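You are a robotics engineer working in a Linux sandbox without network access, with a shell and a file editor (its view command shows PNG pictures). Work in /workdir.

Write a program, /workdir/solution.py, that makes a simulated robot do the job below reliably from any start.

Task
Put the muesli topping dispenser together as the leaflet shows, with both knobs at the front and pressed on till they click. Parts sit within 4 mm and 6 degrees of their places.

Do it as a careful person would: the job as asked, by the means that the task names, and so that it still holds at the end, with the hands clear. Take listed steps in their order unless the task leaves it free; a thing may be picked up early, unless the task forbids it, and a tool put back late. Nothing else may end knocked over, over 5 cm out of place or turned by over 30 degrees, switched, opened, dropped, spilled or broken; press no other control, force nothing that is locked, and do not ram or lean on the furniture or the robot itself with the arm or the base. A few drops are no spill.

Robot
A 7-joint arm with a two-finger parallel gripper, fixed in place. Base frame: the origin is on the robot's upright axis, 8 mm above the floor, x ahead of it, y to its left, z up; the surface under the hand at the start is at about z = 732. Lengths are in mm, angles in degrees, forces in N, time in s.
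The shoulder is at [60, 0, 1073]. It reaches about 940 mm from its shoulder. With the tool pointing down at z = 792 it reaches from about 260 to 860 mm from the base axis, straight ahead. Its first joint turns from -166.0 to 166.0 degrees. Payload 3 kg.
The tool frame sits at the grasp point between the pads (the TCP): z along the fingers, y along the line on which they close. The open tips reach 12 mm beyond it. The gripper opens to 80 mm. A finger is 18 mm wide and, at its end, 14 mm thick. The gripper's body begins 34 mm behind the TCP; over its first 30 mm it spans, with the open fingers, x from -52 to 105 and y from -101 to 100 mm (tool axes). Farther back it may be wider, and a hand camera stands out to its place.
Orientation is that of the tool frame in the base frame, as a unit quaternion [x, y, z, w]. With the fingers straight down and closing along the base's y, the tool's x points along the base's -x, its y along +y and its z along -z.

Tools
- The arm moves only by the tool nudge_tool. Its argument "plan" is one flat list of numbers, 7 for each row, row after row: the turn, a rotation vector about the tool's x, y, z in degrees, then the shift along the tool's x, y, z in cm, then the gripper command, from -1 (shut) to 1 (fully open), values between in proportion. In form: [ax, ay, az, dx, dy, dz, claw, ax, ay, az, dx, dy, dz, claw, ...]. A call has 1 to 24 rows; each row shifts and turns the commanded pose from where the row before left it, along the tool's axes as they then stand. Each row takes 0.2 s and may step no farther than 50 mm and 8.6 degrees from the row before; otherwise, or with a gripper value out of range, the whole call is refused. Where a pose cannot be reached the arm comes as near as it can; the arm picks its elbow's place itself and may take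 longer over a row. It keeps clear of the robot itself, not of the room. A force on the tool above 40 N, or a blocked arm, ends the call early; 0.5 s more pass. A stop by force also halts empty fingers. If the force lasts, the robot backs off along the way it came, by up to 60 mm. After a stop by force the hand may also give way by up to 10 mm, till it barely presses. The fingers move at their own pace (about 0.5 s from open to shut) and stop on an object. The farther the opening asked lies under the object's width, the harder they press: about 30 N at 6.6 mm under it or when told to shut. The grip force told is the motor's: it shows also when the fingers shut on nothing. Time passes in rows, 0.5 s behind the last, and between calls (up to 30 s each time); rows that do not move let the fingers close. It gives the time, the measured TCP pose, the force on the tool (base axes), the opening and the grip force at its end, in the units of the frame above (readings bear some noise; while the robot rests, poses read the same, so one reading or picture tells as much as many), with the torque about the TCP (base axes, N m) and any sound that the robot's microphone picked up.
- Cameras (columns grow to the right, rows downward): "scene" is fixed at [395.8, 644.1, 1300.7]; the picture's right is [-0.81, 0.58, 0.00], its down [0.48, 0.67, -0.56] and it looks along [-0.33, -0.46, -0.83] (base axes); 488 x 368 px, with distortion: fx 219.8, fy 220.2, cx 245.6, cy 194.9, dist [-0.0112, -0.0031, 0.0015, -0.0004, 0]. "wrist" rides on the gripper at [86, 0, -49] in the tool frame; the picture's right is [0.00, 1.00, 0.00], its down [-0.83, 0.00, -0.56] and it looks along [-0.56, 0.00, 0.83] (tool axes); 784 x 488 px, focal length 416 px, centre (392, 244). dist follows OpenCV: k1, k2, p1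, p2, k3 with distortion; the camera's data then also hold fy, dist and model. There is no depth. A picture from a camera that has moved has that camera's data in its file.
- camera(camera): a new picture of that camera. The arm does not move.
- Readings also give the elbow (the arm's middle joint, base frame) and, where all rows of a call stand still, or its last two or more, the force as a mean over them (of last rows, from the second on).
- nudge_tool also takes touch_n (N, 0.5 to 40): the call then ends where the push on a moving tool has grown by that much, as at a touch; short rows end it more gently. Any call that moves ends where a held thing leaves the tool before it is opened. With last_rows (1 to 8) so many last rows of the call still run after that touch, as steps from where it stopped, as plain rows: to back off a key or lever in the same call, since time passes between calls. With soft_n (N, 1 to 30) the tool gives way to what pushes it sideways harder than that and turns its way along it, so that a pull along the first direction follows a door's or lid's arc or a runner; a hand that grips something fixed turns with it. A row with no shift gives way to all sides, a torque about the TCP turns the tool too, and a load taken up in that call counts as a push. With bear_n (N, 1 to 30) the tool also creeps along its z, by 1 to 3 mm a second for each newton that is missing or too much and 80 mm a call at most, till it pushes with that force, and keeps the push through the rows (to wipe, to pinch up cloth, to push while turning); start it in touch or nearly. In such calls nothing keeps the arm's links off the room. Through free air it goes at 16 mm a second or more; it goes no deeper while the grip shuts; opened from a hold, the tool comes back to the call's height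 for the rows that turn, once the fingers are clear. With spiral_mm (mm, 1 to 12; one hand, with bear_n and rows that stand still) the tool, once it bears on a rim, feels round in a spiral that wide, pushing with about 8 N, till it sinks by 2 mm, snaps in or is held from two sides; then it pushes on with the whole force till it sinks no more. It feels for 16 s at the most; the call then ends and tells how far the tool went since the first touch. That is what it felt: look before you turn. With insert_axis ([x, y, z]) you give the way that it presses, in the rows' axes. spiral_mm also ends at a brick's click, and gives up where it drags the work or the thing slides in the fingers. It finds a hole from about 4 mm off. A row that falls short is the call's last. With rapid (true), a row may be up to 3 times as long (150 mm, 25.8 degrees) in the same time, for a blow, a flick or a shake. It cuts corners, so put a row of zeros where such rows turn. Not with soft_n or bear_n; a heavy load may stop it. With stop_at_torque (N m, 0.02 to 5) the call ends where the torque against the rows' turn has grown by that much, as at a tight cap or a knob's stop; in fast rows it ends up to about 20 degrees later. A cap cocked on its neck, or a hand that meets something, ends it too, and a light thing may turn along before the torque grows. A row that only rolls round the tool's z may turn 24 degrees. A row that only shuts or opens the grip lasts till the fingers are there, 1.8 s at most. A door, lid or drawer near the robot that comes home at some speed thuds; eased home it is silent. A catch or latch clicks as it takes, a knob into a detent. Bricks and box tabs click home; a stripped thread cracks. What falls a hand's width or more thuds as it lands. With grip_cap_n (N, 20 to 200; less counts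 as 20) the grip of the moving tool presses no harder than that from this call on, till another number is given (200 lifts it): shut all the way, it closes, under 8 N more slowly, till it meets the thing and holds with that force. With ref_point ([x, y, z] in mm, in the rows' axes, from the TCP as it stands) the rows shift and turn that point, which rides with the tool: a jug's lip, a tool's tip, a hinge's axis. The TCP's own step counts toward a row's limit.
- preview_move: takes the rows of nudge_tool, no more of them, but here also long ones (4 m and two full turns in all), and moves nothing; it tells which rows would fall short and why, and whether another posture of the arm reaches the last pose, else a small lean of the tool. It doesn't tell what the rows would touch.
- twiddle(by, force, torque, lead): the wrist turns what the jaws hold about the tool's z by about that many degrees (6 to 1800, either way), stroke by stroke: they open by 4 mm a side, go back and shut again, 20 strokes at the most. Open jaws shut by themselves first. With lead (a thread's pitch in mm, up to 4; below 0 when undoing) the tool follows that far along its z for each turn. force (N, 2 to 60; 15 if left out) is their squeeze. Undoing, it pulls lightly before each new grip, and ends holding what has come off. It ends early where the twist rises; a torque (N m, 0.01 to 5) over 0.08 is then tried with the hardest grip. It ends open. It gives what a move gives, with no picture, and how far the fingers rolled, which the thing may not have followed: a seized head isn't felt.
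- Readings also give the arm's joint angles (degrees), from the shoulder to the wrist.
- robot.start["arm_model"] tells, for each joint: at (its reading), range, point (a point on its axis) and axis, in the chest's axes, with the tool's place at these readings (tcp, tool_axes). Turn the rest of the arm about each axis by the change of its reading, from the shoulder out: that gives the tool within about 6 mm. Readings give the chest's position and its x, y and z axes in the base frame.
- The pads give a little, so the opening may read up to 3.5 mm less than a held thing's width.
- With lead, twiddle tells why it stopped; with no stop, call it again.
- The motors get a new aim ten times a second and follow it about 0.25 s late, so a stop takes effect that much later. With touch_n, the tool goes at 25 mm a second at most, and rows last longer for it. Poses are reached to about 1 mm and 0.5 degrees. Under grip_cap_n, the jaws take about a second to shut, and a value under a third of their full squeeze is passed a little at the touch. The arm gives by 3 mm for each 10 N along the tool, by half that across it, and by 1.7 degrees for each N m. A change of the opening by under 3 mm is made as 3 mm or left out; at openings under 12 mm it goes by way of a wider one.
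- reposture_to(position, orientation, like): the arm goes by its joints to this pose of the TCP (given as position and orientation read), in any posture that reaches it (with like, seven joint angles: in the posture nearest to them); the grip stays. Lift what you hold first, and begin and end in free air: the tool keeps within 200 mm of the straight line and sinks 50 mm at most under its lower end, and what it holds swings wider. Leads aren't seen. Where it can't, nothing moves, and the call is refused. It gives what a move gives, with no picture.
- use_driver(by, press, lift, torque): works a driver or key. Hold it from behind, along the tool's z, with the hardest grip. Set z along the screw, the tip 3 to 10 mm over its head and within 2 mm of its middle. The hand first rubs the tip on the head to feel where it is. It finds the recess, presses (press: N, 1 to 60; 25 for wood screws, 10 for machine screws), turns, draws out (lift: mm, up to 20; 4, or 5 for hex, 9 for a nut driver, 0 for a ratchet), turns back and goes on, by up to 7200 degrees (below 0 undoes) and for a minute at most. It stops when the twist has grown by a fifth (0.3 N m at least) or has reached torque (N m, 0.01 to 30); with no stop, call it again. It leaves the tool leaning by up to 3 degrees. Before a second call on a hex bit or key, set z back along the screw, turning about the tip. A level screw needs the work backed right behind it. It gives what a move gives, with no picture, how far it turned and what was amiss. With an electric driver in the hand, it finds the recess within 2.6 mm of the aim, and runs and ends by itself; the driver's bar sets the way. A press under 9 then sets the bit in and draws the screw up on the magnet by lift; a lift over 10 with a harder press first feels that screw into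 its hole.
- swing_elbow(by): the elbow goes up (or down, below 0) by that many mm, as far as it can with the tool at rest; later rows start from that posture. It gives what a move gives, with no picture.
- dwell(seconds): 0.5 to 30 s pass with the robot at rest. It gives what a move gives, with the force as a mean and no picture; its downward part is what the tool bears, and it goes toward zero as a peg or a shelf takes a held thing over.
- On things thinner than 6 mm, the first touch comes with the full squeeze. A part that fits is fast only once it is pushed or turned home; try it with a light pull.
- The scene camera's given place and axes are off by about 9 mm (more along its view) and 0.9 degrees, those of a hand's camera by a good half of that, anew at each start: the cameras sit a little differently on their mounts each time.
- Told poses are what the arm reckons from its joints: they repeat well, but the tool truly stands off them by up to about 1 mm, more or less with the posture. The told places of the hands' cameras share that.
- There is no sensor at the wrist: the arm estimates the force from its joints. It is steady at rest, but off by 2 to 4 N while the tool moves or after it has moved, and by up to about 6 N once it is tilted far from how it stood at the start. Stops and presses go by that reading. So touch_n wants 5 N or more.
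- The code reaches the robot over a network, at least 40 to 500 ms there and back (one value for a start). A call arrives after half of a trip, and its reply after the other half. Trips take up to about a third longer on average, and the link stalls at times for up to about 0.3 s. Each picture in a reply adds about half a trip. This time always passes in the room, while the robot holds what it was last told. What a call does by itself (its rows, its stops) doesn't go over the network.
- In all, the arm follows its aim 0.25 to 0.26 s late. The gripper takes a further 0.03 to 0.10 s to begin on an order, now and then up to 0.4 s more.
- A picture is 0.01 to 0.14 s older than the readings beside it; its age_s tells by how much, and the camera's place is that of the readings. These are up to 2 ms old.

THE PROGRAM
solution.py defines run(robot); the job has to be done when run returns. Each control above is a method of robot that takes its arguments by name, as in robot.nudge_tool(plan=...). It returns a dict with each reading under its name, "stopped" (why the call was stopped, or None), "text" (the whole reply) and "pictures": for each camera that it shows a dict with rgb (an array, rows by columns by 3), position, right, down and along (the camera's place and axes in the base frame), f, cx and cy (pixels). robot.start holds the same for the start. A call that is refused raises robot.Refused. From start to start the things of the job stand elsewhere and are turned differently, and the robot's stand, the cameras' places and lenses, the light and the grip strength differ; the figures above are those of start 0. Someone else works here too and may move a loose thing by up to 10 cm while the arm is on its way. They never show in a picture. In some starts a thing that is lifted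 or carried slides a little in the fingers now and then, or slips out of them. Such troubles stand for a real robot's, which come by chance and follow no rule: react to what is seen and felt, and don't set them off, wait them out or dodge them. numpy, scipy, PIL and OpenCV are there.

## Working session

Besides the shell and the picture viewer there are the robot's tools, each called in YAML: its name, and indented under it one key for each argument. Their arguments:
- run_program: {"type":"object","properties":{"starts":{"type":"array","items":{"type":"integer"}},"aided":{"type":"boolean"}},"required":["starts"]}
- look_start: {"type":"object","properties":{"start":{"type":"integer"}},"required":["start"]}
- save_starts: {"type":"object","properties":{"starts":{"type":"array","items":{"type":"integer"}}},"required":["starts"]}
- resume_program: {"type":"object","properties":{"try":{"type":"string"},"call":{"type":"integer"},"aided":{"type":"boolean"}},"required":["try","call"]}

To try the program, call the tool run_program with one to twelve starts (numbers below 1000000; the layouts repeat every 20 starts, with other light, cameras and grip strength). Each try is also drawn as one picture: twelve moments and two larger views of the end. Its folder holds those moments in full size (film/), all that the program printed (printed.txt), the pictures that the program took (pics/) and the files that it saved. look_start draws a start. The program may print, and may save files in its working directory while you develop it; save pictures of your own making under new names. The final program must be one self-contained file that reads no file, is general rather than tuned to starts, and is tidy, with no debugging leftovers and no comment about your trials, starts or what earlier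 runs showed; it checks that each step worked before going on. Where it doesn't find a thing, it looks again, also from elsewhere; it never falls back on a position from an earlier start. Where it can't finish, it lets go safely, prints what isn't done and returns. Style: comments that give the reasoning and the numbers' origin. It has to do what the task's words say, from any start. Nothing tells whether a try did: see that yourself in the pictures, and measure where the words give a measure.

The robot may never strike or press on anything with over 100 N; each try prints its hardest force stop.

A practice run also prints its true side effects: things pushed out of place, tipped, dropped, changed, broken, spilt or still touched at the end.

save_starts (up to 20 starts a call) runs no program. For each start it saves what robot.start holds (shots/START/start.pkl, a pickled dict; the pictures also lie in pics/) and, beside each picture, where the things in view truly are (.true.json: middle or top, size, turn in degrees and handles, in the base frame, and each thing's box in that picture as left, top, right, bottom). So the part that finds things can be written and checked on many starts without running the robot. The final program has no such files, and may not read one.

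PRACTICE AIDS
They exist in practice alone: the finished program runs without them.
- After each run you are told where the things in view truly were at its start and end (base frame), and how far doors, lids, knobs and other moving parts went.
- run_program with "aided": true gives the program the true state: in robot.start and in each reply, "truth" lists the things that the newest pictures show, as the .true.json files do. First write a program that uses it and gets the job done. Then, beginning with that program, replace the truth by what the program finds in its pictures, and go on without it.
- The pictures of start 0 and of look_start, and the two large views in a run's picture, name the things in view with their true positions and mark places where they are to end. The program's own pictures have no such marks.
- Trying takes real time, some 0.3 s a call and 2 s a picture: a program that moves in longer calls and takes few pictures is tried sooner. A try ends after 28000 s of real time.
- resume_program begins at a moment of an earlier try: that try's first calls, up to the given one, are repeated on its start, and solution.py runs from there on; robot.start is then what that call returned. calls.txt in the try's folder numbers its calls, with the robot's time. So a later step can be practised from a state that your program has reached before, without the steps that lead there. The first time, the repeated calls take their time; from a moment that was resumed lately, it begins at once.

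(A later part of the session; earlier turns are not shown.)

```bash
cd /workdir && cat src/30_vision.py src/40_scene.py
```

```text
# ---------------------------------------------------------------- pictures

# The hand camera's told place on the tool; its axes are the picture's right, down and along.
TOLD_MOUNT = Pose((86.4, 0.2, -48.4), turn(-34.25 * EY) @ turn(90 * UP))
HEADINGS = 12  # level edges are sorted by their heading into this many classes


class View:
    """One picture of the hand camera, with its colour gradients."""

    def __init__(self, picture, tool, mount, blockers):
        self.tool, self.mount, self.camera = tool, mount, tool @ mount
        self.blockers = blockers.placed(tool, grow=2.0)  # the fingers and what they hold
        self.f = picture["f"]
        self.centre = np.array([picture["cx"], picture["cy"]]) - 0.5
        # In logarithms an edge is as strong in shadow as in light; the 40 keeps the grain of
        # the darkest areas from counting as edges.
        self.colour = cv2.GaussianBlur(np.log(np.asarray(picture["rgb"], np.float32) + 40), (0, 0), 0.6)
        self.size = np.array(self.colour.shape[1::-1])
        self.gx = cv2.Sobel(self.colour, -1, 1, 0, scale=1 / 8)
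        self.gy = cv2.Sobel(self.colour, -1, 0, 1, scale=1 / 8)
        # Most of a picture is plain surface, so the median gradient measures the grain.
        self.grain = max(0.003, float(np.median(np.linalg.norm(self.gx[::3, ::3], axis=2))))

    def project(self, points, camera=None):
        camera = camera or self.camera
        q = (points - camera.p) @ camera.R
        return q[..., :2] / np.maximum(q[..., 2:], 1.0) * self.f + self.centre

    def inside(self, uv, margin=3):
        return np.all((uv > margin) & (uv < self.size - 1 - margin), axis=-1)

    def strength(self, gradient):
        """0 for grain, 1 for a sure edge, however strong."""
        return gradient ** 2 / (gradient ** 2 + (3 * self.grain) ** 2)

    def visible(self, thing, others):
        """Which of a thing's edge samples this picture can show."""
        eye = self.camera.p
        points, directions = thing.outline(eye)
        end_on = np.abs((unit(points - eye) * directions).sum(1)) > 0.97
        hidden = (thing.solid + others + self.blockers).hide(points, eye)
        return self.inside(self.project(points)) & ~end_on & ~hidden

    def edges_near(self, thing, which, reach, camera=None):
        """Looks across each edge sample, `reach` px to both sides.

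        Returns the samples' pixels and normals, and the offsets and strengths of the edges met.
        """
        camera = camera or self.camera
        points, directions = thing.outline(camera.p, which)
        uv = self.project(points, camera)
        tangent = unit(self.project(points + directions, camera) - uv)
        normal = tangent[:, ::-1] * (1, -1)
        steps = np.arange(-reach - 1, reach + 2)
        line = uv[:, None] + steps[:, None] * normal[:, None]
        gx = gy = 0
        for side in (-1.5, 0, 1.5):  # averaging along the edge lifts faint ones out of the grain
            at = (line + side * tangent[:, None]).astype(np.float32)
            gx = gx + cv2.remap(self.gx, at, None, cv2.INTER_LINEAR) / 3
            gy = gy + cv2.remap(self.gy, at, None, cv2.INTER_LINEAR) / 3
        nx, ny = normal[:, :1, None], normal[:, 1:, None]
        across = np.linalg.norm(gx * nx + gy * ny, axis=2)
        along = np.linalg.norm(gx * ny - gy * nx, axis=2)[:, 1:-1]
        left, mid, right = across[:, :-2], across[:, 1:-1], across[:, 2:]
        peak = (mid > left) & (mid >= right) & (along < 0.35 * mid)
        offset = steps[1:-1] + 0.5 * (right - left) / np.maximum(2 * mid - left - right, 1e-9) * peak
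        return uv, normal, offset, peak * self.strength(mid)

    @cached_property
    def features(self):
        """For each pixel, 0 to 255: is there an edge of each heading nearby, taken as level; is it green."""
        xx, xy, yy = (cv2.GaussianBlur(np.einsum("ijk,ijk->ij", a, b), (0, 0), 0.9)
                      for a, b in ((self.gx, self.gx), (self.gx, self.gy), (self.gy, self.gy)))
        strength = self.strength(np.sqrt(np.hypot(xx - yy, 2 * xy)))
        angle = np.arctan2(2 * xy, xx - yy) / 2
        nx, ny = np.cos(angle), np.sin(angle)
        v, u = np.indices(angle.shape)
        nz = -(nx * (u - self.centre[0]) + ny * (v - self.centre[1])) / self.f
        plane = np.dstack([nx, ny, nz]) @ self.camera.R.T  # normal of the plane through eye and edge
        runs = np.round(np.degrees(np.arctan2(plane[..., 0], -plane[..., 1]))).astype(int) % 180
        misfit = wrap(np.arange(180)[:, None] - np.arange(HEADINGS) * 180 / HEADINGS, 180)
        shares = (255 * np.exp(-(misfit / 15) ** 4)).astype(np.float32)
        edges = cv2.dilate((shares[runs] * strength[..., None]).astype(np.uint8), np.ones((3, 3)))
        red, green, blue = self.colour.transpose(2, 0, 1)
        greenness = np.clip((green - np.maximum(red, blue)) / 0.12, 0, 1)
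        return cv2.blur(np.dstack([edges, (255 * greenness).astype(np.uint8)]), (3, 3))


def support(thing, views, others):
    """The share of a thing's visible edges that the pictures bear out, and how many samples that rests on."""
    found = [np.zeros(0)]
    for view in views:
        which = view.visible(thing, others)
        if which.any():
            offset, strength = view.edges_near(thing, which, 4)[2:]
            # 0.8 px for the picture and 0.3 mm for the model.
            tolerance = 0.8 + 0.3 * view.f / np.linalg.norm(thing.middle - view.camera.p)
            found.append((strength * np.exp(-0.5 * (offset / tolerance) ** 2)).max(1))
    found = np.concatenate(found)
    return float(found.sum() / (len(found) + 2)), len(found)


def fit(thing, views, others, shift=(0, 0, 0), tilt=(0, 0, 0), size=0.0, mount=(0, 0), frame=None):
    """Moves a thing's edges onto those in the pictures.

    shift (mm), tilt (degrees) along and about the axes of `frame`, size (a share) and mount (mm,
    degrees of the camera on the tool) tell how unsure each is; 0 holds it fixed.
    Returns the fitted thing and the correction of the camera's mount, in the tool frame.
    """
    frame = frame or Pose(thing.middle)
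    spread = np.array([*shift, *tilt, size, *np.repeat(mount, 3)], float)
    basis = np.diag(spread)[spread > 0]
    local = frame.inv() @ thing.pose

    def state(x):
        d = x @ basis
        pose = frame @ Pose(d[:3], turn(d[3:6])) @ local
        return Thing(thing.kind, pose, thing.scale * (1 + d[6])), Pose(d[7:10], turn(d[10:]))

    def measure(x, reach):
        """The edges near the samples, and by how many px each unknown moves the samples across them."""
        (now, *varied), errors = zip(*[state(x + dx) for dx in 0.01 * np.eye(len(x) + 1, len(x), -1)])
        rows = [(np.zeros((1, len(x))), *np.zeros((2, 1, 2 * reach + 1)))]
        for view in views:
            which = view.visible(now, others)
            if which.any():
                camera, *cameras = [view.tool @ error @ view.mount for error in errors]
                uv, normal, offset, strength = view.edges_near(now, which, reach, camera)
                moved = np.array([view.project(t.outline(c.p, which)[0], c) for t, c in zip(varied, cameras)])
                rows.append((((moved - uv) * normal).sum(2).T / 0.01, offset, strength))
        return [np.vstack(column) for column in zip(*rows)]

    # Parallel edges make many false minima, so two rounds of random search come first.
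    x, rng = np.zeros(len(basis)), np.random.default_rng(0)
    doubt = np.linalg.norm(measure(x, 1)[0], axis=1).mean()  # in px
    for width in (1.0, 0.35):
        reach, blur = int(np.clip(3 * width * doubt, 6, 70)), max(1.2, 0.2 * width * doubt)
        J, _, strength = measure(x, reach)
        J, strength = J[::1 + len(J) // 250], strength[::1 + len(J) // 250]
        steps = np.arange(2 * reach + 1)
        near = (strength[:, None] * np.exp(-0.5 * ((steps[:, None] - steps) / blur) ** 2)).max(2)
        near[:, [0, -1]] = 0
        trials = rng.normal(0, width, (2500, len(x))) * np.linspace(0, 2, 2500)[:, None] ** 0.5
        index = np.clip(np.rint(trials @ J.T).astype(int) + reach, 0, 2 * reach)
        scores = near[np.arange(len(J)), index].mean(1) - 0.004 * ((x + trials) ** 2).sum(1)
        x = x + trials[scores.argmax()]
    for tolerances in ((3.0, 2.2, 1.6), (1.6, 1.2, 1.0, 1.0)):
        J, offset, strength = measure(x, 6)
        dx, rows = np.zeros(len(x)), np.arange(len(J))
        for tolerance in tolerances:
            weights = strength * np.exp(-0.5 * ((offset - (J @ dx)[:, None]) / tolerance) ** 2)
            best = weights.argmax(1)
            weighted = J.T * weights[rows, best] / tolerance ** 2
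            dx = np.linalg.solve(weighted @ J + np.eye(len(x)), weighted @ offset[rows, best] - x)
        x = x + dx
    return state(x)


class Plan:
    """The pictures' features laid onto level planes over a square of the table."""

    def __init__(self, views, centre, reach, cell=2.0):
        self.views, self.cell = views, cell
        self.corner = np.asarray(centre[:2]) - reach
        self.n = int(2 * reach / cell)
        self.planes = {}

    def plane(self, z):
        """Only what truly lies at height z falls on the same cell in all pictures."""
        z = 3 * round(z / 3)
        if z not in self.planes:
            xy = self.corner + self.cell * np.indices((self.n, self.n)).transpose(1, 2, 0)
            total, count = 0, 0
            for view in self.views:
                uv = view.project(np.dstack([xy, np.full(xy.shape[:2], z)]))
                total = total + cv2.remap(view.features, uv.astype(np.float32), None, cv2.INTER_NEAREST).astype(np.uint16)
                count = count + view.inside(uv, 0)
            count = np.maximum(count, min(2, len(self.views))).astype(np.uint16)
            self.planes[z] = (total // count[..., None]).astype(np.uint8).transpose(2, 0, 1).copy()
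        return self.planes[z]

    def candidates(self, model, levels, count):
        """The likeliest places for `model`, which rests on z = 0, shifted, turned and set on one of the levels."""
        eye = 1e4 * UP
        points, directions = model.outline(eye)
        level = np.flatnonzero((np.abs(directions[:, 2]) < 0.2) & ~model.solid.hide(points + 0.8 * UP, eye))
        level = level[np.linspace(0, len(level) - 1, min(len(level), 70)).astype(int)]
        points, directions = points[level], directions[level]
        radius = np.linalg.norm(points[:, :2], axis=1).max()
        pad, n = int(radius / self.cell) + 2, self.n
        period = model.shape.period if abs(model.pose.R[2, 2]) > 0.99 else 360
        # Turning by one step moves the outermost edge by two cells.
        yaws = np.linspace(0, period, int(np.ceil(np.radians(period) * radius / 2 / self.cell)), endpoint=False)
        cases = list(itertools.product(levels, yaws))
        best, best_case = np.zeros((2, n - 2 * pad, n - 2 * pad), np.uint16)

        def under(point, feature):
            i, j = np.rint(point[:2] / self.cell).astype(int)
            return self.plane(point[2])[feature, pad + i:n - pad + i, pad + j:n - pad + j]

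        for case, (z, yaw) in enumerate(cases):
            pose, score = Pose(z * UP).rolled(yaw), np.zeros_like(best)
            runs = np.degrees(np.arctan2(directions[:, 1], directions[:, 0])) + yaw
            for point, feature in zip(pose(points), np.rint(runs * HEADINGS / 180).astype(int) % HEADINGS):
                score += under(point, feature)
            if model.kind == "wheel":  # its level edges are short, but it is green
                score = score // 255 * under(pose(model.point(0, 0, np.mean(PADDLES))), HEADINGS)
            best_case[score > best] = case
            np.maximum(best, score, out=best)
        peaks = np.argwhere((best == maximum_filter(best, 1 + int(radius / self.cell))) & (best > 64 * len(points)))
        found = []
        for i, j in sorted(peaks.tolist(), key=lambda peak: -int(best[tuple(peak)]))[:count]:
            z, yaw = cases[best_case[i, j]]
            place = (*self.corner + self.cell * np.array([i + pad, j + pad]), z)
            found.append(model.at(Pose(place).rolled(yaw) @ model.pose))
        return found


# ---------------------------------------------------------------- what stands where

LEFT, RIGHT = -1, 1
# The leaflet's steps 2 to 6. Within a step the bay farther from that part's tray comes first,
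# so that nothing is carried over a part just fitted.
STEPS = [("chute", RIGHT), ("chute", LEFT), ("wheel", LEFT), ("wheel", RIGHT), ("knob", LEFT), ("knob", RIGHT),
         ("hopper", RIGHT), ("hopper", LEFT), ("lid", LEFT), ("lid", RIGHT)]
KIT = {"chute": 2, "wheel": 2, "knob": 2, "hopper": 2, "lid": 2, "rest": 1}
# For each part: what bears it, and where on that its foot belongs.
SEATS = {"chute": ("stand", (BAY_X, BAY_Y, SHELF_TOP - SPOUT)),
         "wheel": ("chute", (0, np.mean(PADDLES), AXLE_HEIGHT)),
         "knob": ("wheel", (0, 0, SHAPES["wheel"].height - KNOB_BORE)),
         "hopper": ("chute", (0, 0, SHAPES["chute"].height - COLLAR)),
         "lid": ("hopper", (0, 0, SHAPES["hopper"].height - PLUG))}
# How a part may come to lie after a fall, as turns from upright.
FALLEN = {"chute": (90 * EX, 90 * EY, 180 * EX), "wheel": (90 * EX,), "knob": (90 * EX, 180 * EX),
          "hopper": (90 * EX, 180 * EX), "lid": (138 * EX, 180 * EX), "rest": ()}
# Pictures bear out 0.6 to 0.9 of the edges of a thing that is there, and up to 0.4 by chance.
FOUND, STILL_THERE = 0.55, 0.45


class Setback(Exception):
    """A step did not work out; the job looks again and plans anew."""


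def misfit(part, seat):
    """How far a part is from a seat, in mm at its middle and in degrees."""
    distance = float(np.linalg.norm(part.middle - part.at(seat).middle))
    if part.kind in ("wheel", "knob"):  # these turn freely on their axis
        return distance, angle_between(part.pose.R[:, 2], seat.R[:, 2])
    return distance, min(part.pose.angle_to(seat.rolled(a)) for a in range(0, 360, part.shape.period))


class Scene:
    """The stand, the parts in their seats, the loose ones, and the one in the hand."""

    def __init__(self, stand):
        self.stand = stand
        self.seated = {}  # by step
        self.loose = []
        self.held = None  # its pose is in the tool frame
        self.doubts = []  # places where a thing has gone missing
        self.bare = []  # places on the table or a tray where there is room for a part

    @property
    def table(self):
        return self.stand.pose.p[2]

    def things(self):
        return [self.stand, *self.seated.values(), *self.loose]

    def solids(self, but=None):
        return sum((t.solid for t in self.things() if t is not but), Boxes())

    def hulls(self, but=None):
        # The slab stands for the table with the trays' floors, which are 4 mm thick.
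        return sum((t.hull for t in self.things() if t is not but), post(2000, self.table - 50, self.table + 4))

    def missing(self, kind):
        return KIT[kind] - sum(t.kind == kind for t in [*self.things(), self.held] if t)

    def bearer(self, step):
        kind = SEATS[step[0]][0]
        return self.stand if kind == "stand" else self.seated.get((kind, step[1]))

    def seat(self, step):
        """Where a step's part belongs: on its bearer as that really sits, and square to the stand."""
        kind, bay = step
        x, y, z = SEATS[kind][1]
        R = self.stand.pose.R
        return Pose(self.bearer(step).point(bay * x, y, z), R @ turn(90 * EX) if kind in ("wheel", "knob") else R)

    def forget(self, thing):
        self.loose = [t for t in self.loose if t is not thing]
        self.seated = {step: t for step, t in self.seated.items() if t is not thing}

    def lose(self, thing):
        self.forget(thing)
        self.doubts.append(thing.middle)

    def follow(self, thing, views):
        """Updates a thing's pose. True if the last picture shows it, False if it is gone, None if hidden."""
        others = self.solids(but=thing)
        if support(thing, views[-1:], others)[1] < 0.12 * len(thing.shape.edges):
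            return None
        roll = {"wheel": 15, "knob": 0, "stand": 1}.get(thing.kind, 2)
        lean = 0 if thing is self.stand else 0.5
        fitted = fit(thing, views, others, (2, 2, 2), (lean, lean, roll), frame=Pose(thing.middle, thing.pose.R))[0]
        if support(fitted, views[-1:], others)[0] < STILL_THERE:
            return False
        thing.pose = fitted.pose
        return True

    def move_stand(self, pose, before):
        self.stand.pose = pose
        for part in self.seated.values():
            part.pose = pose @ before.inv() @ part.pose

    def check_seats(self, views):
        """Measures the stand and every part on it. False if the stand itself is gone."""
        before = self.stand.pose
        if self.follow(self.stand, views) is False:
            return False
        self.move_stand(self.stand.pose, before)
        for step in STEPS:
            part = self.seated.get(step)
            if part and (not self.bearer(step) or self.follow(part, views) is False or not self.sits(part, step)):
                self.lose(part)
        return True

    def sits(self, part, step):
        """Stricter than the task's 4 mm and 6 degrees. A wheel has 2.5 mm of end play either way."""
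        distance, angle = misfit(part, self.seat(step))
        return distance < (3.6 if part.kind == "wheel" else 2.8) and angle < 4

    def check_loose(self, view):
        """Notes loose things that are in plain view and no longer where they were."""
        for thing in list(self.loose):
            near = np.linalg.norm(thing.middle - view.camera.p) < 450
            share, count = support(thing, [view], self.solids(but=thing))
            if near and share < 0.25 and count > 0.3 * len(thing.shape.edges) and not self.follow(thing, [view]):
                self.lose(thing)

    def search(self, views, centre, fallen):
        """Looks for all missing parts within 230 mm of `centre`, upright or, if asked, also fallen."""
        plan, scale = Plan(views, centre, 280), self.stand.scale
        # Table or tray; the stand's plate or a hole in the rest; the rest's top; a seat; the shelf.
        levels = self.table + np.array([2, 11, 20, (SHELF_TOP - SPOUT) * scale, SHELF_TOP * scale])
        candidates = []
        for kind in filter(self.missing, KIT):
            for attitude in (0 * UP, *(FALLEN[kind] if fallen else ())):
                model = Thing(kind, Pose(R=turn(attitude)), scale)
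                model.pose.p -= (*model.middle[:2], model.solid.span(UP)[0] if attitude.any() else 0)
                tilt = (3, 3, 4) if attitude.any() else (0, 0, {"wheel": 20, "knob": 0}.get(kind, 4))
                candidates += [fit(c, views, self.solids(), (2, 2, 5), tilt)[0] for c in plan.candidates(model, levels, 5)]
        while candidates:  # best first, since each find hides part of the others and takes up room
            others = self.solids()
            scores = [support(c, views, others) for c in candidates]
            scores = [share * min(1, count / (0.5 * len(c.shape.edges))) for c, (share, count) in zip(candidates, scores)]
            best = candidates.pop(int(np.argmax(scores)))
            if max(scores) < FOUND:
                break
            room = sum((t.solid for t in self.things() if {t.kind, best.kind} != {"wheel", "rest"}), Boxes())
            if self.missing(best.kind) and best.solid.clearance(room) > -2:
                self.add(best)
        self.note_bare_places(plan)

    def add(self, part):
        for step in STEPS:
            if step[0] == part.kind and step not in self.seated and self.bearer(step) and self.sits(part, step):
                self.seated[step] = part.at(self.seat(step))
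                return
        self.loose.append(part)

    def note_bare_places(self, plan):
        """Edge-free squares of 90 mm. Only near parts, so that the floor beyond the table doesn't count."""
        clutter = cv2.blur(plan.plane(self.table)[:HEADINGS].max(0), (45, 45))
        for cell in np.argwhere(clutter[::10, ::10] < 25) * 10:
            place = np.array([*plan.corner + plan.cell * cell, self.table])
            seen = sum(view.inside(view.project(place), 60) for view in plan.views) >= 2
            if seen and any(np.linalg.norm((t.middle - place)[:2]) < 130 for t in self.loose):
                self.bare.append(place)
```

```bash
cd /workdir && cat src/50_arm.py src/55_grasp.py
```

```text
# ---------------------------------------------------------------- the arm

# Tool axes with the fingers down and the camera looking along +x, and with the fingers along
# +x and the camera on top.
FINGERS_DOWN = np.diag([-1.0, 1.0, -1.0])
FINGERS_LEVEL = np.array([UP, -EY, EX]).T


def is_level(tool):
    return abs(tool.R[2, 2]) < 0.4


class Kinematics:
    """The arm's geometry from robot.start["arm_model"]; all methods take many postures at once."""

    def __init__(self, start):
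        model = start["arm_model"]
        chest = Pose(start["chest position"], np.array(start["chest axes"]).T)
        self.at = np.array(model["at"])
        self.low, self.high = np.array(model["range"]).T
        self.points = chest(model["point"])
        self.axes = unit(np.array(model["axis"]) @ chest.R.T)
        self.tool = chest @ Pose(model["tcp"], np.array(model["tool_axes"]).T)
        self.shoulder = self.points[0]

    def forward(self, q):
        """TCP positions, tool axes, and a point and the axis of each joint."""
        q = np.atleast_2d(q)
        R, shift = np.tile(np.eye(3), (len(q), 1, 1)), np.zeros((len(q), 3))
        points, axes = [], []
        for j in range(7):
            points.append(R @ self.points[j] + shift)
            axes.append(R @ self.axes[j])
            R = R @ turn((q[:, j] - self.at[j])[:, None] * self.axes[j])
            shift = points[-1] - R @ self.points[j]
        return R @ self.tool.p + shift, R @ self.tool.R, np.stack(points, 1), np.stack(axes, 1)

    def pose(self, q):
        p, R = self.forward(q)[:2]
        return Pose(p[0], R[0])

    def solve(self, q, p, R=None):
        """Damped least squares from the postures q to position p (and axes R). 300 mm weigh as 1 rad."""
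        q = np.atleast_2d(q).astype(float)
        for _ in range(50):
            tcp, tool_axes, points, axes = self.forward(q)
            error, J = (p - tcp) / 300, np.cross(axes, tcp[:, None] - points) / 300
            if R is not None:
                error = np.hstack([error, np.radians(rotvec_of(R @ tool_axes.transpose(0, 2, 1)))])
                J = np.concatenate([J, axes], 2)
            arrived = np.linalg.norm(error, axis=1) < 0.003
            if arrived.all():
                break
            damped = J.transpose(0, 2, 1) @ J + 0.003 * np.eye(J.shape[2])
            step = (J @ np.linalg.solve(damped, error[..., None]))[..., 0]
            step *= np.minimum(1, 0.3 / (np.abs(step).max(1, keepdims=True) + 1e-9))
            q = np.clip(q + np.degrees(step), self.low + 2, self.high - 2)
        return q, arrived

    def margin(self, q):
        return np.minimum(q - self.low, self.high - q).min(-1)

    def bearing(self, p):
        return heading(p - self.shoulder)

    def wrist_yaw(self, pose):
        """Turn of a downward tool against the arm's plane, within the last joint's range."""
        flat = pose.R @ FINGERS_DOWN
        yaw = np.degrees(np.arctan2(flat[1, 0] - flat[0, 1], flat[0, 0] + flat[1, 1]))
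        middle = -(self.low[6] + self.high[6]) / 2
        return wrap(yaw - self.bearing(pose.p) - middle) + middle

    def elbow_up(self, pose):
        """An easy posture with the elbow up that reaches the pose, or None."""
        seed = [self.bearing(pose.p), 25, 0, 110, 0, 45, -self.wrist_yaw(pose)]
        q, arrived = self.solve(seed, pose.p, pose.R)
        q = q[0]
        # The arm is straight at 27 degrees of joint 4, and past 75 of joint 5 the wrist flips.
        easy = self.margin(q) > 8 and q[3] > 42 and abs(q[4]) < 75 and q[5] > 4
        return q if arrived[0] and easy else None

    def elbow_out(self, pose):
        """The posture for a level tool that points away: elbow out to the right, wrist flipped."""
        seeds = np.array([self.bearing(pose.p) - 85, 78, 55, 145, 140, 62, -58])
        seeds = seeds + np.random.default_rng(0).normal(0, 15, (40, 7))
        q, arrived = self.solve(seeds, pose.p, pose.R)
        heights = self.forward(q)[2][:, :, 2] - pose.p[2]
        # Elbow and wrist have to stay above the tool, which itself is clear of the table.
        q = q[arrived & (heights[:, 3] > 80) & (heights[:, 4] > 0) & (q[:, 1] > 0) & (q[:, 4] > 0)]
        return q[self.margin(q).argmax()] if len(q) else None


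class Arm:
    """Moves in the base frame on top of nudge_tool, whose rows count from the commanded pose."""

    def __init__(self, robot):
        self.robot = robot
        self.kin = Kinematics(robot.start)
        self.claw = 1.0
        self.sounds = []
        self.read(robot.start)
        self.aim = self.pose

    def read(self, reply):
        self.pose = Pose(reply["position"], Rotation.from_quat(reply["orientation"]).as_matrix())
        self.joints = np.array(reply["joint angles"])
        self.force = np.array(reply["wrist_force"])
        self.width = reply["width"]
        if reply.get("heard"):
            self.sounds.append(str(reply["heard"]))
        return reply["stopped"]

    def clicked(self):
        return any(word in sound for sound in self.sounds for word in ("snap", "click"))

    def move(self, *waypoints, step=40.0, swing=8.0, rest=0, **options):
        """Straight lines through the waypoints, `step` mm and `swing` degrees a row at most.

        Returns why the robot stopped early, or None.
        """
        path = [self.aim]
        for goal in waypoints:
            start = path[-1]
            rotation = rotvec_of(start.R.T @ goal.R)
            n = max(1, int(np.ceil(max(start.gap(goal) / step, np.linalg.norm(rotation) / swing))))
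            for part in np.arange(1, n + 1) / n:
                path.append(Pose(start.p + (goal.p - start.p) * part, start.R @ turn(rotation * part)))
        path += path[-1:] * rest
        for first in range(0, len(path) - 1, 24):
            piece = path[first:first + 25]
            plan = []
            for a, b in zip(piece, piece[1:]):
                row = a.inv() @ b
                plan += [*rotvec_of(row.R), *row.p / 10, self.claw]
            stopped = self.read(self.robot.nudge_tool(plan=[float(x) for x in plan], **options))
            self.aim = piece[-1]
            if stopped:
                self.aim = self.nearest_on(piece)
                return stopped
        return None

    def nearest_on(self, path):
        """After a stop the commanded pose lies on the path, as far along as the tool got."""
        places = []
        for a, b in zip(path, path[1:]):
            way = b.p - a.p
            part = np.clip((self.pose.p - a.p) @ way / (way @ way + 1e-9), 0, 1)
            places.append(Pose(a.p + way * part, a.R @ turn(rotvec_of(a.R.T @ b.R) * part)))
        return min(places, key=self.pose.gap)

    def wait(self, seconds=0.5):
        self.read(self.robot.dwell(seconds=seconds))

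    def settle(self, goal, **speed):
        """Go to a pose in free air and come to rest on it, taking out any drift of the commanded pose."""
        for _ in range(3):
            stopped = self.move(goal, rest=3, **speed)
            if stopped:
                raise Setback(stopped)
            if self.pose.gap(goal) < 1.5 and np.linalg.norm(rotvec_of(goal.R.T @ self.pose.R)) < 0.7:
                return
            self.wait()
            self.aim = self.pose
        if self.pose.gap(goal) > 4:
            raise Setback("the arm falls short of its goal")

    def grip(self, width):
        self.claw = float(np.clip(width / 40 - 1, -1, 1))
        self.move(self.aim)

    def reposture(self, goal, posture):
        """Change posture in short legs that keep the TCP near the straight line to the goal."""
        for leg_degrees in (30, 16):
            start, origin = self.joints, self.pose.p
            n = int(np.ceil(np.abs(posture - start).max() / leg_degrees))
            try:
                for part in np.arange(1, n) / max(n, 1):
                    q = self.kin.solve(start + (posture - start) * part, origin + (goal.p - origin) * part)[0][0]
                    self.leg(self.kin.pose(q), q)
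                return self.leg(goal, posture)
            except self.robot.Refused:
                continue
        raise Setback("no way into the next posture")

    def leg(self, pose, posture):
        orientation = Rotation.from_matrix(pose.R).as_quat().tolist()
        stopped = self.read(self.robot.reposture_to(position=pose.p.tolist(), orientation=orientation,
                                                    like=posture.tolist()))
        self.aim = self.pose if stopped else pose
        if stopped:
            raise Setback(stopped)

    def arc(self, goal, height):
        """Waypoints of a downward tool: up to `height`, round the shoulder, and down to the goal."""
        ends = []
        for pose in (self.aim, goal):
            bearing, yaw = self.kin.bearing(pose.p), self.kin.wrist_yaw(pose)
            lean = rotvec_of((turn((bearing + yaw) * UP) @ FINGERS_DOWN).T @ pose.R)
            radius = np.linalg.norm((pose.p - self.kin.shoulder)[:2])
            ends.append(np.array([bearing, yaw, radius, max(height, pose.p[2]), *lean]))
        change = np.abs(ends[1] - ends[0])
        length = np.linalg.norm([np.radians(change[0]) * max(ends[0][2], ends[1][2]), *change[2:4]])
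        swing = np.linalg.norm([(ends[1] - ends[0])[:2].sum(), *change[4:]])
        waypoints = []
        for bearing, yaw, radius, z, *lean in np.linspace(*ends, 2 + int(max(length / 39, swing / 7.8))):
            p = self.kin.shoulder + turn(bearing * UP) @ EX * radius
            waypoints.append(Pose((*p[:2], z), turn((bearing + yaw) * UP) @ FINGERS_DOWN @ turn(lean)))
        return waypoints + [goal]


def viewpoint(eye, target):
    """The tool pose that puts the hand camera at `eye`, looking at `target`."""
    look = np.asarray(target, float) - eye
    lean = angle_between(TOLD_MOUNT.R[:, 2], UP) - angle_between(look, -UP)
    R = turn(heading(look) * UP) @ FINGERS_DOWN @ turn(lean * EY)
    return Pose(eye - R @ TOLD_MOUNT.p, R)


# ---------------------------------------------------------------- grasps


class Grasp:
    """A tool pose in a part's frame, with the part's width there and a cost that ranks it."""

    def __init__(self, pose, width, cost):
        self.pose, self.width, self.cost = pose, width, cost
        self.opening = min(80.0, width + 14)


def grasps_of(part):
    """All ways to take a part between two of its sides: any pitch about the closing line, a few places."""
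    # Rows: width, closing directions, places of the TCP as (sideways, height), best first. The tips
    # reach 12 mm past the TCP, which limits the depth on shaft, knob and button.
    table = {"chute": [(56, (90, 270), [(0, 66), (0, 71), (12, 68), (-12, 68), (12, 34), (-12, 34), (0, 28)]),
                       (56, (0, 180), [(18, 67), (-18, 67), (18, 34), (-18, 34)])],  # beside the slots
             "wheel": [(8, range(30, 360, 60), [(0, 76), (3, 75), (-3, 75)])],
             "knob": [(30, range(0, 360, 30), [(0, 17), (6, 14), (-6, 14), (0, 5)])],
             "hopper": [(56, range(0, 360, 90), [(0, 102), (12, 104), (-12, 104), (12, 22), (-12, 22), (0, 20)])],
             "lid": [(18, range(0, 360, 15), [(0, 26), (0, 30)]), (56, range(0, 360, 90), [(0, 6), (16, 8), (-16, 8)])]}
    grasps = []
    for row, (width, yaws, places) in enumerate(table[part.kind]):
        for yaw, pitch in itertools.product(yaws, range(-180, 180, 10)):
            R = turn(yaw * UP) @ FINGERS_DOWN @ turn(pitch * EY)
            _, closing, along = (part.pose.R @ R)[2]
            if along < -0.63 and abs(closing) < 0.4:  # from above, leaning by 50 degrees at most
                for rank, (x, z) in enumerate(places):
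                    p = turn(yaw * UP) @ (x, 0, z) * part.scale
                    cost = abs(pitch) / 15 + rank / 3 + row + 5 * abs(closing)
                    grasps.append(Grasp(Pose(p, R), width * part.scale, cost))
    return grasps


def way_out(tool):
    """Upwards, as far as that is along the pads' faces."""
    closing = tool.R[:, 1]
    return unit(UP - closing * closing[2])


class Planner:
    """Chooses grasps and places that the arm reaches and at which the hand touches nothing else."""

    def __init__(self, kin, scene):
        self.kin, self.scene = kin, scene

    def free(self, tool, opening, but=None):
        around, everything = self.scene.hulls(but), self.scene.hulls()
        for rise in (0, 30):
            pose = tool.moved(rise * way_out(tool))
            if fingers(opening).placed(pose).clearance(around) < 1.5 or HAND.placed(pose).clearance(everything) < 3:
                return False
        return True

    def reachable(self, tool, but=None):
        if is_level(tool):  # that posture leaves the joints only 10 to 20 degrees to spare
            in_the_way = sum((t.hull for t in self.scene.loose if t is not but), Boxes())
            return tool.angle_to(self.level((0, 0, 0))) < 10 and in_the_way.clearance(self.forecourt(35)) > 0
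        return tool.R[2, 2] < -0.55 and all(self.kin.elbow_up(tool.moved(z * UP)) is not None for z in (0, 80))

    def level(self, place):
        """A tool at that place of the stand's frame, pointing at its front with the camera on top."""
        return self.scene.stand.pose @ Pose(place, turn(90 * UP) @ FINGERS_LEVEL)

    def forecourt(self, above):
        """The room in front of the stand that the level hand and wrist take up."""
        return box(-165, 185, -400, -50, above, 300).placed(self.scene.stand.pose)

    def gate(self):
        """The pose above the chutes, and its posture, by which the level tool comes and goes most easily."""
        poses = [self.level((0, y, 175)) for y in (-60, -105, -150)]
        options = [(pose, q) for pose, q in zip(poses, map(self.kin.elbow_out, poses)) if q is not None]
        if not options:
            raise Setback("the stand's front is out of reach")
        return max(options, key=lambda option: self.kin.margin(option[1]))

    def tool_at(self, seat, held, opening, but=None):
        """The best tool pose that brings a held part into a seat, turned any way that looks the same, or None."""
        tools = [seat.rolled(a) @ held.pose.inv() for a in range(0, 360, held.shape.period)]
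        for tool in sorted(tools, key=lambda t: abs(self.kin.wrist_yaw(t))):
            if self.reachable(tool, but) and self.free(tool, opening, but):
                return tool
        return None

    def grasp(self, part, seat=None):
        """The best grasp of a loose part; with a seat, one that also serves to fit it there."""
        def cost(grasp):
            return grasp.cost + abs(self.kin.wrist_yaw(part.pose @ grasp.pose)) / 70

        for grasp in sorted(grasps_of(part), key=cost):
            tool, held = part.pose @ grasp.pose, part.at(grasp.pose.inv())
            if self.free(tool, grasp.opening, part) and self.reachable(tool):
                if seat is None or self.tool_at(seat, held, grasp.opening, part):
                    return grasp
        return None

    def blockers(self, parts, seat):
        """Loose things without which, singly or in twos, one of the parts could be taken."""
        for count, part in itertools.product((1, 2), parts):
            others = [t for t in self.scene.loose if t is not part and t.kind != "rest"]
            near = [t for t in others if min(t.pose.gap(part.pose), t.pose.gap(self.scene.stand.pose) - 60) < 170]
            for removed in itertools.combinations(near, count):
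                scene = copy.copy(self.scene)
                scene.loose = [t for t in scene.loose if t not in removed]
                if Planner(self.kin, scene).grasp(part, seat):
                    yield from removed

    def parking(self, held, opening):
        """A tool pose that sets the held part down out of the way, as nearly upright as the hand allows."""
        scene = self.scene
        for rest in (t for t in scene.loose if t.kind == "rest" and held.kind == "wheel"):
            for side in (LEFT, RIGHT):
                hole = Pose(rest.point(side * REST_HOLE_X, 0, REST_HOLE_FLOOR))
                tool = self.tool_at(hole, held, opening)
                if tool and held.at(hole).hull.clearance(scene.hulls(but=rest)) > 2:
                    return tool
        taken = sum((t.hull for t in scene.things()), self.forecourt(0))
        room = [post(1, 0, 100).placed(Pose(place)).clearance(taken) for place in scene.bare]
        places = [scene.bare[i] for i in np.argsort(room)[::-1][:40:4] if room[i] > 55]
        axis = held.pose.R[:, 2]
        upright = wrap(180 - np.degrees(np.arctan2(axis[0], axis[2])))  # the tool's lean that would right it
        for most, place, yaw in itertools.product((55, 45, 35, 25), places, (0, -45, 45, -90, 90, 180)):
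            R = turn((self.kin.bearing(place) + yaw) * UP) @ FINGERS_DOWN @ turn(np.clip(upright, -most, most) * EY)
            touching = -held.at(Pose(R=R) @ held.pose).hull.span(UP)[0]
            height = max(touching, 8 - (HAND + fingers(opening)).placed(Pose(R=R)).span(UP)[0])
            tool = Pose(place + height * UP - (R @ held.middle) * (1, 1, 0), R)
            if height - touching < 15 and self.free(tool, opening) and self.reachable(tool):
                return tool
        return None
```

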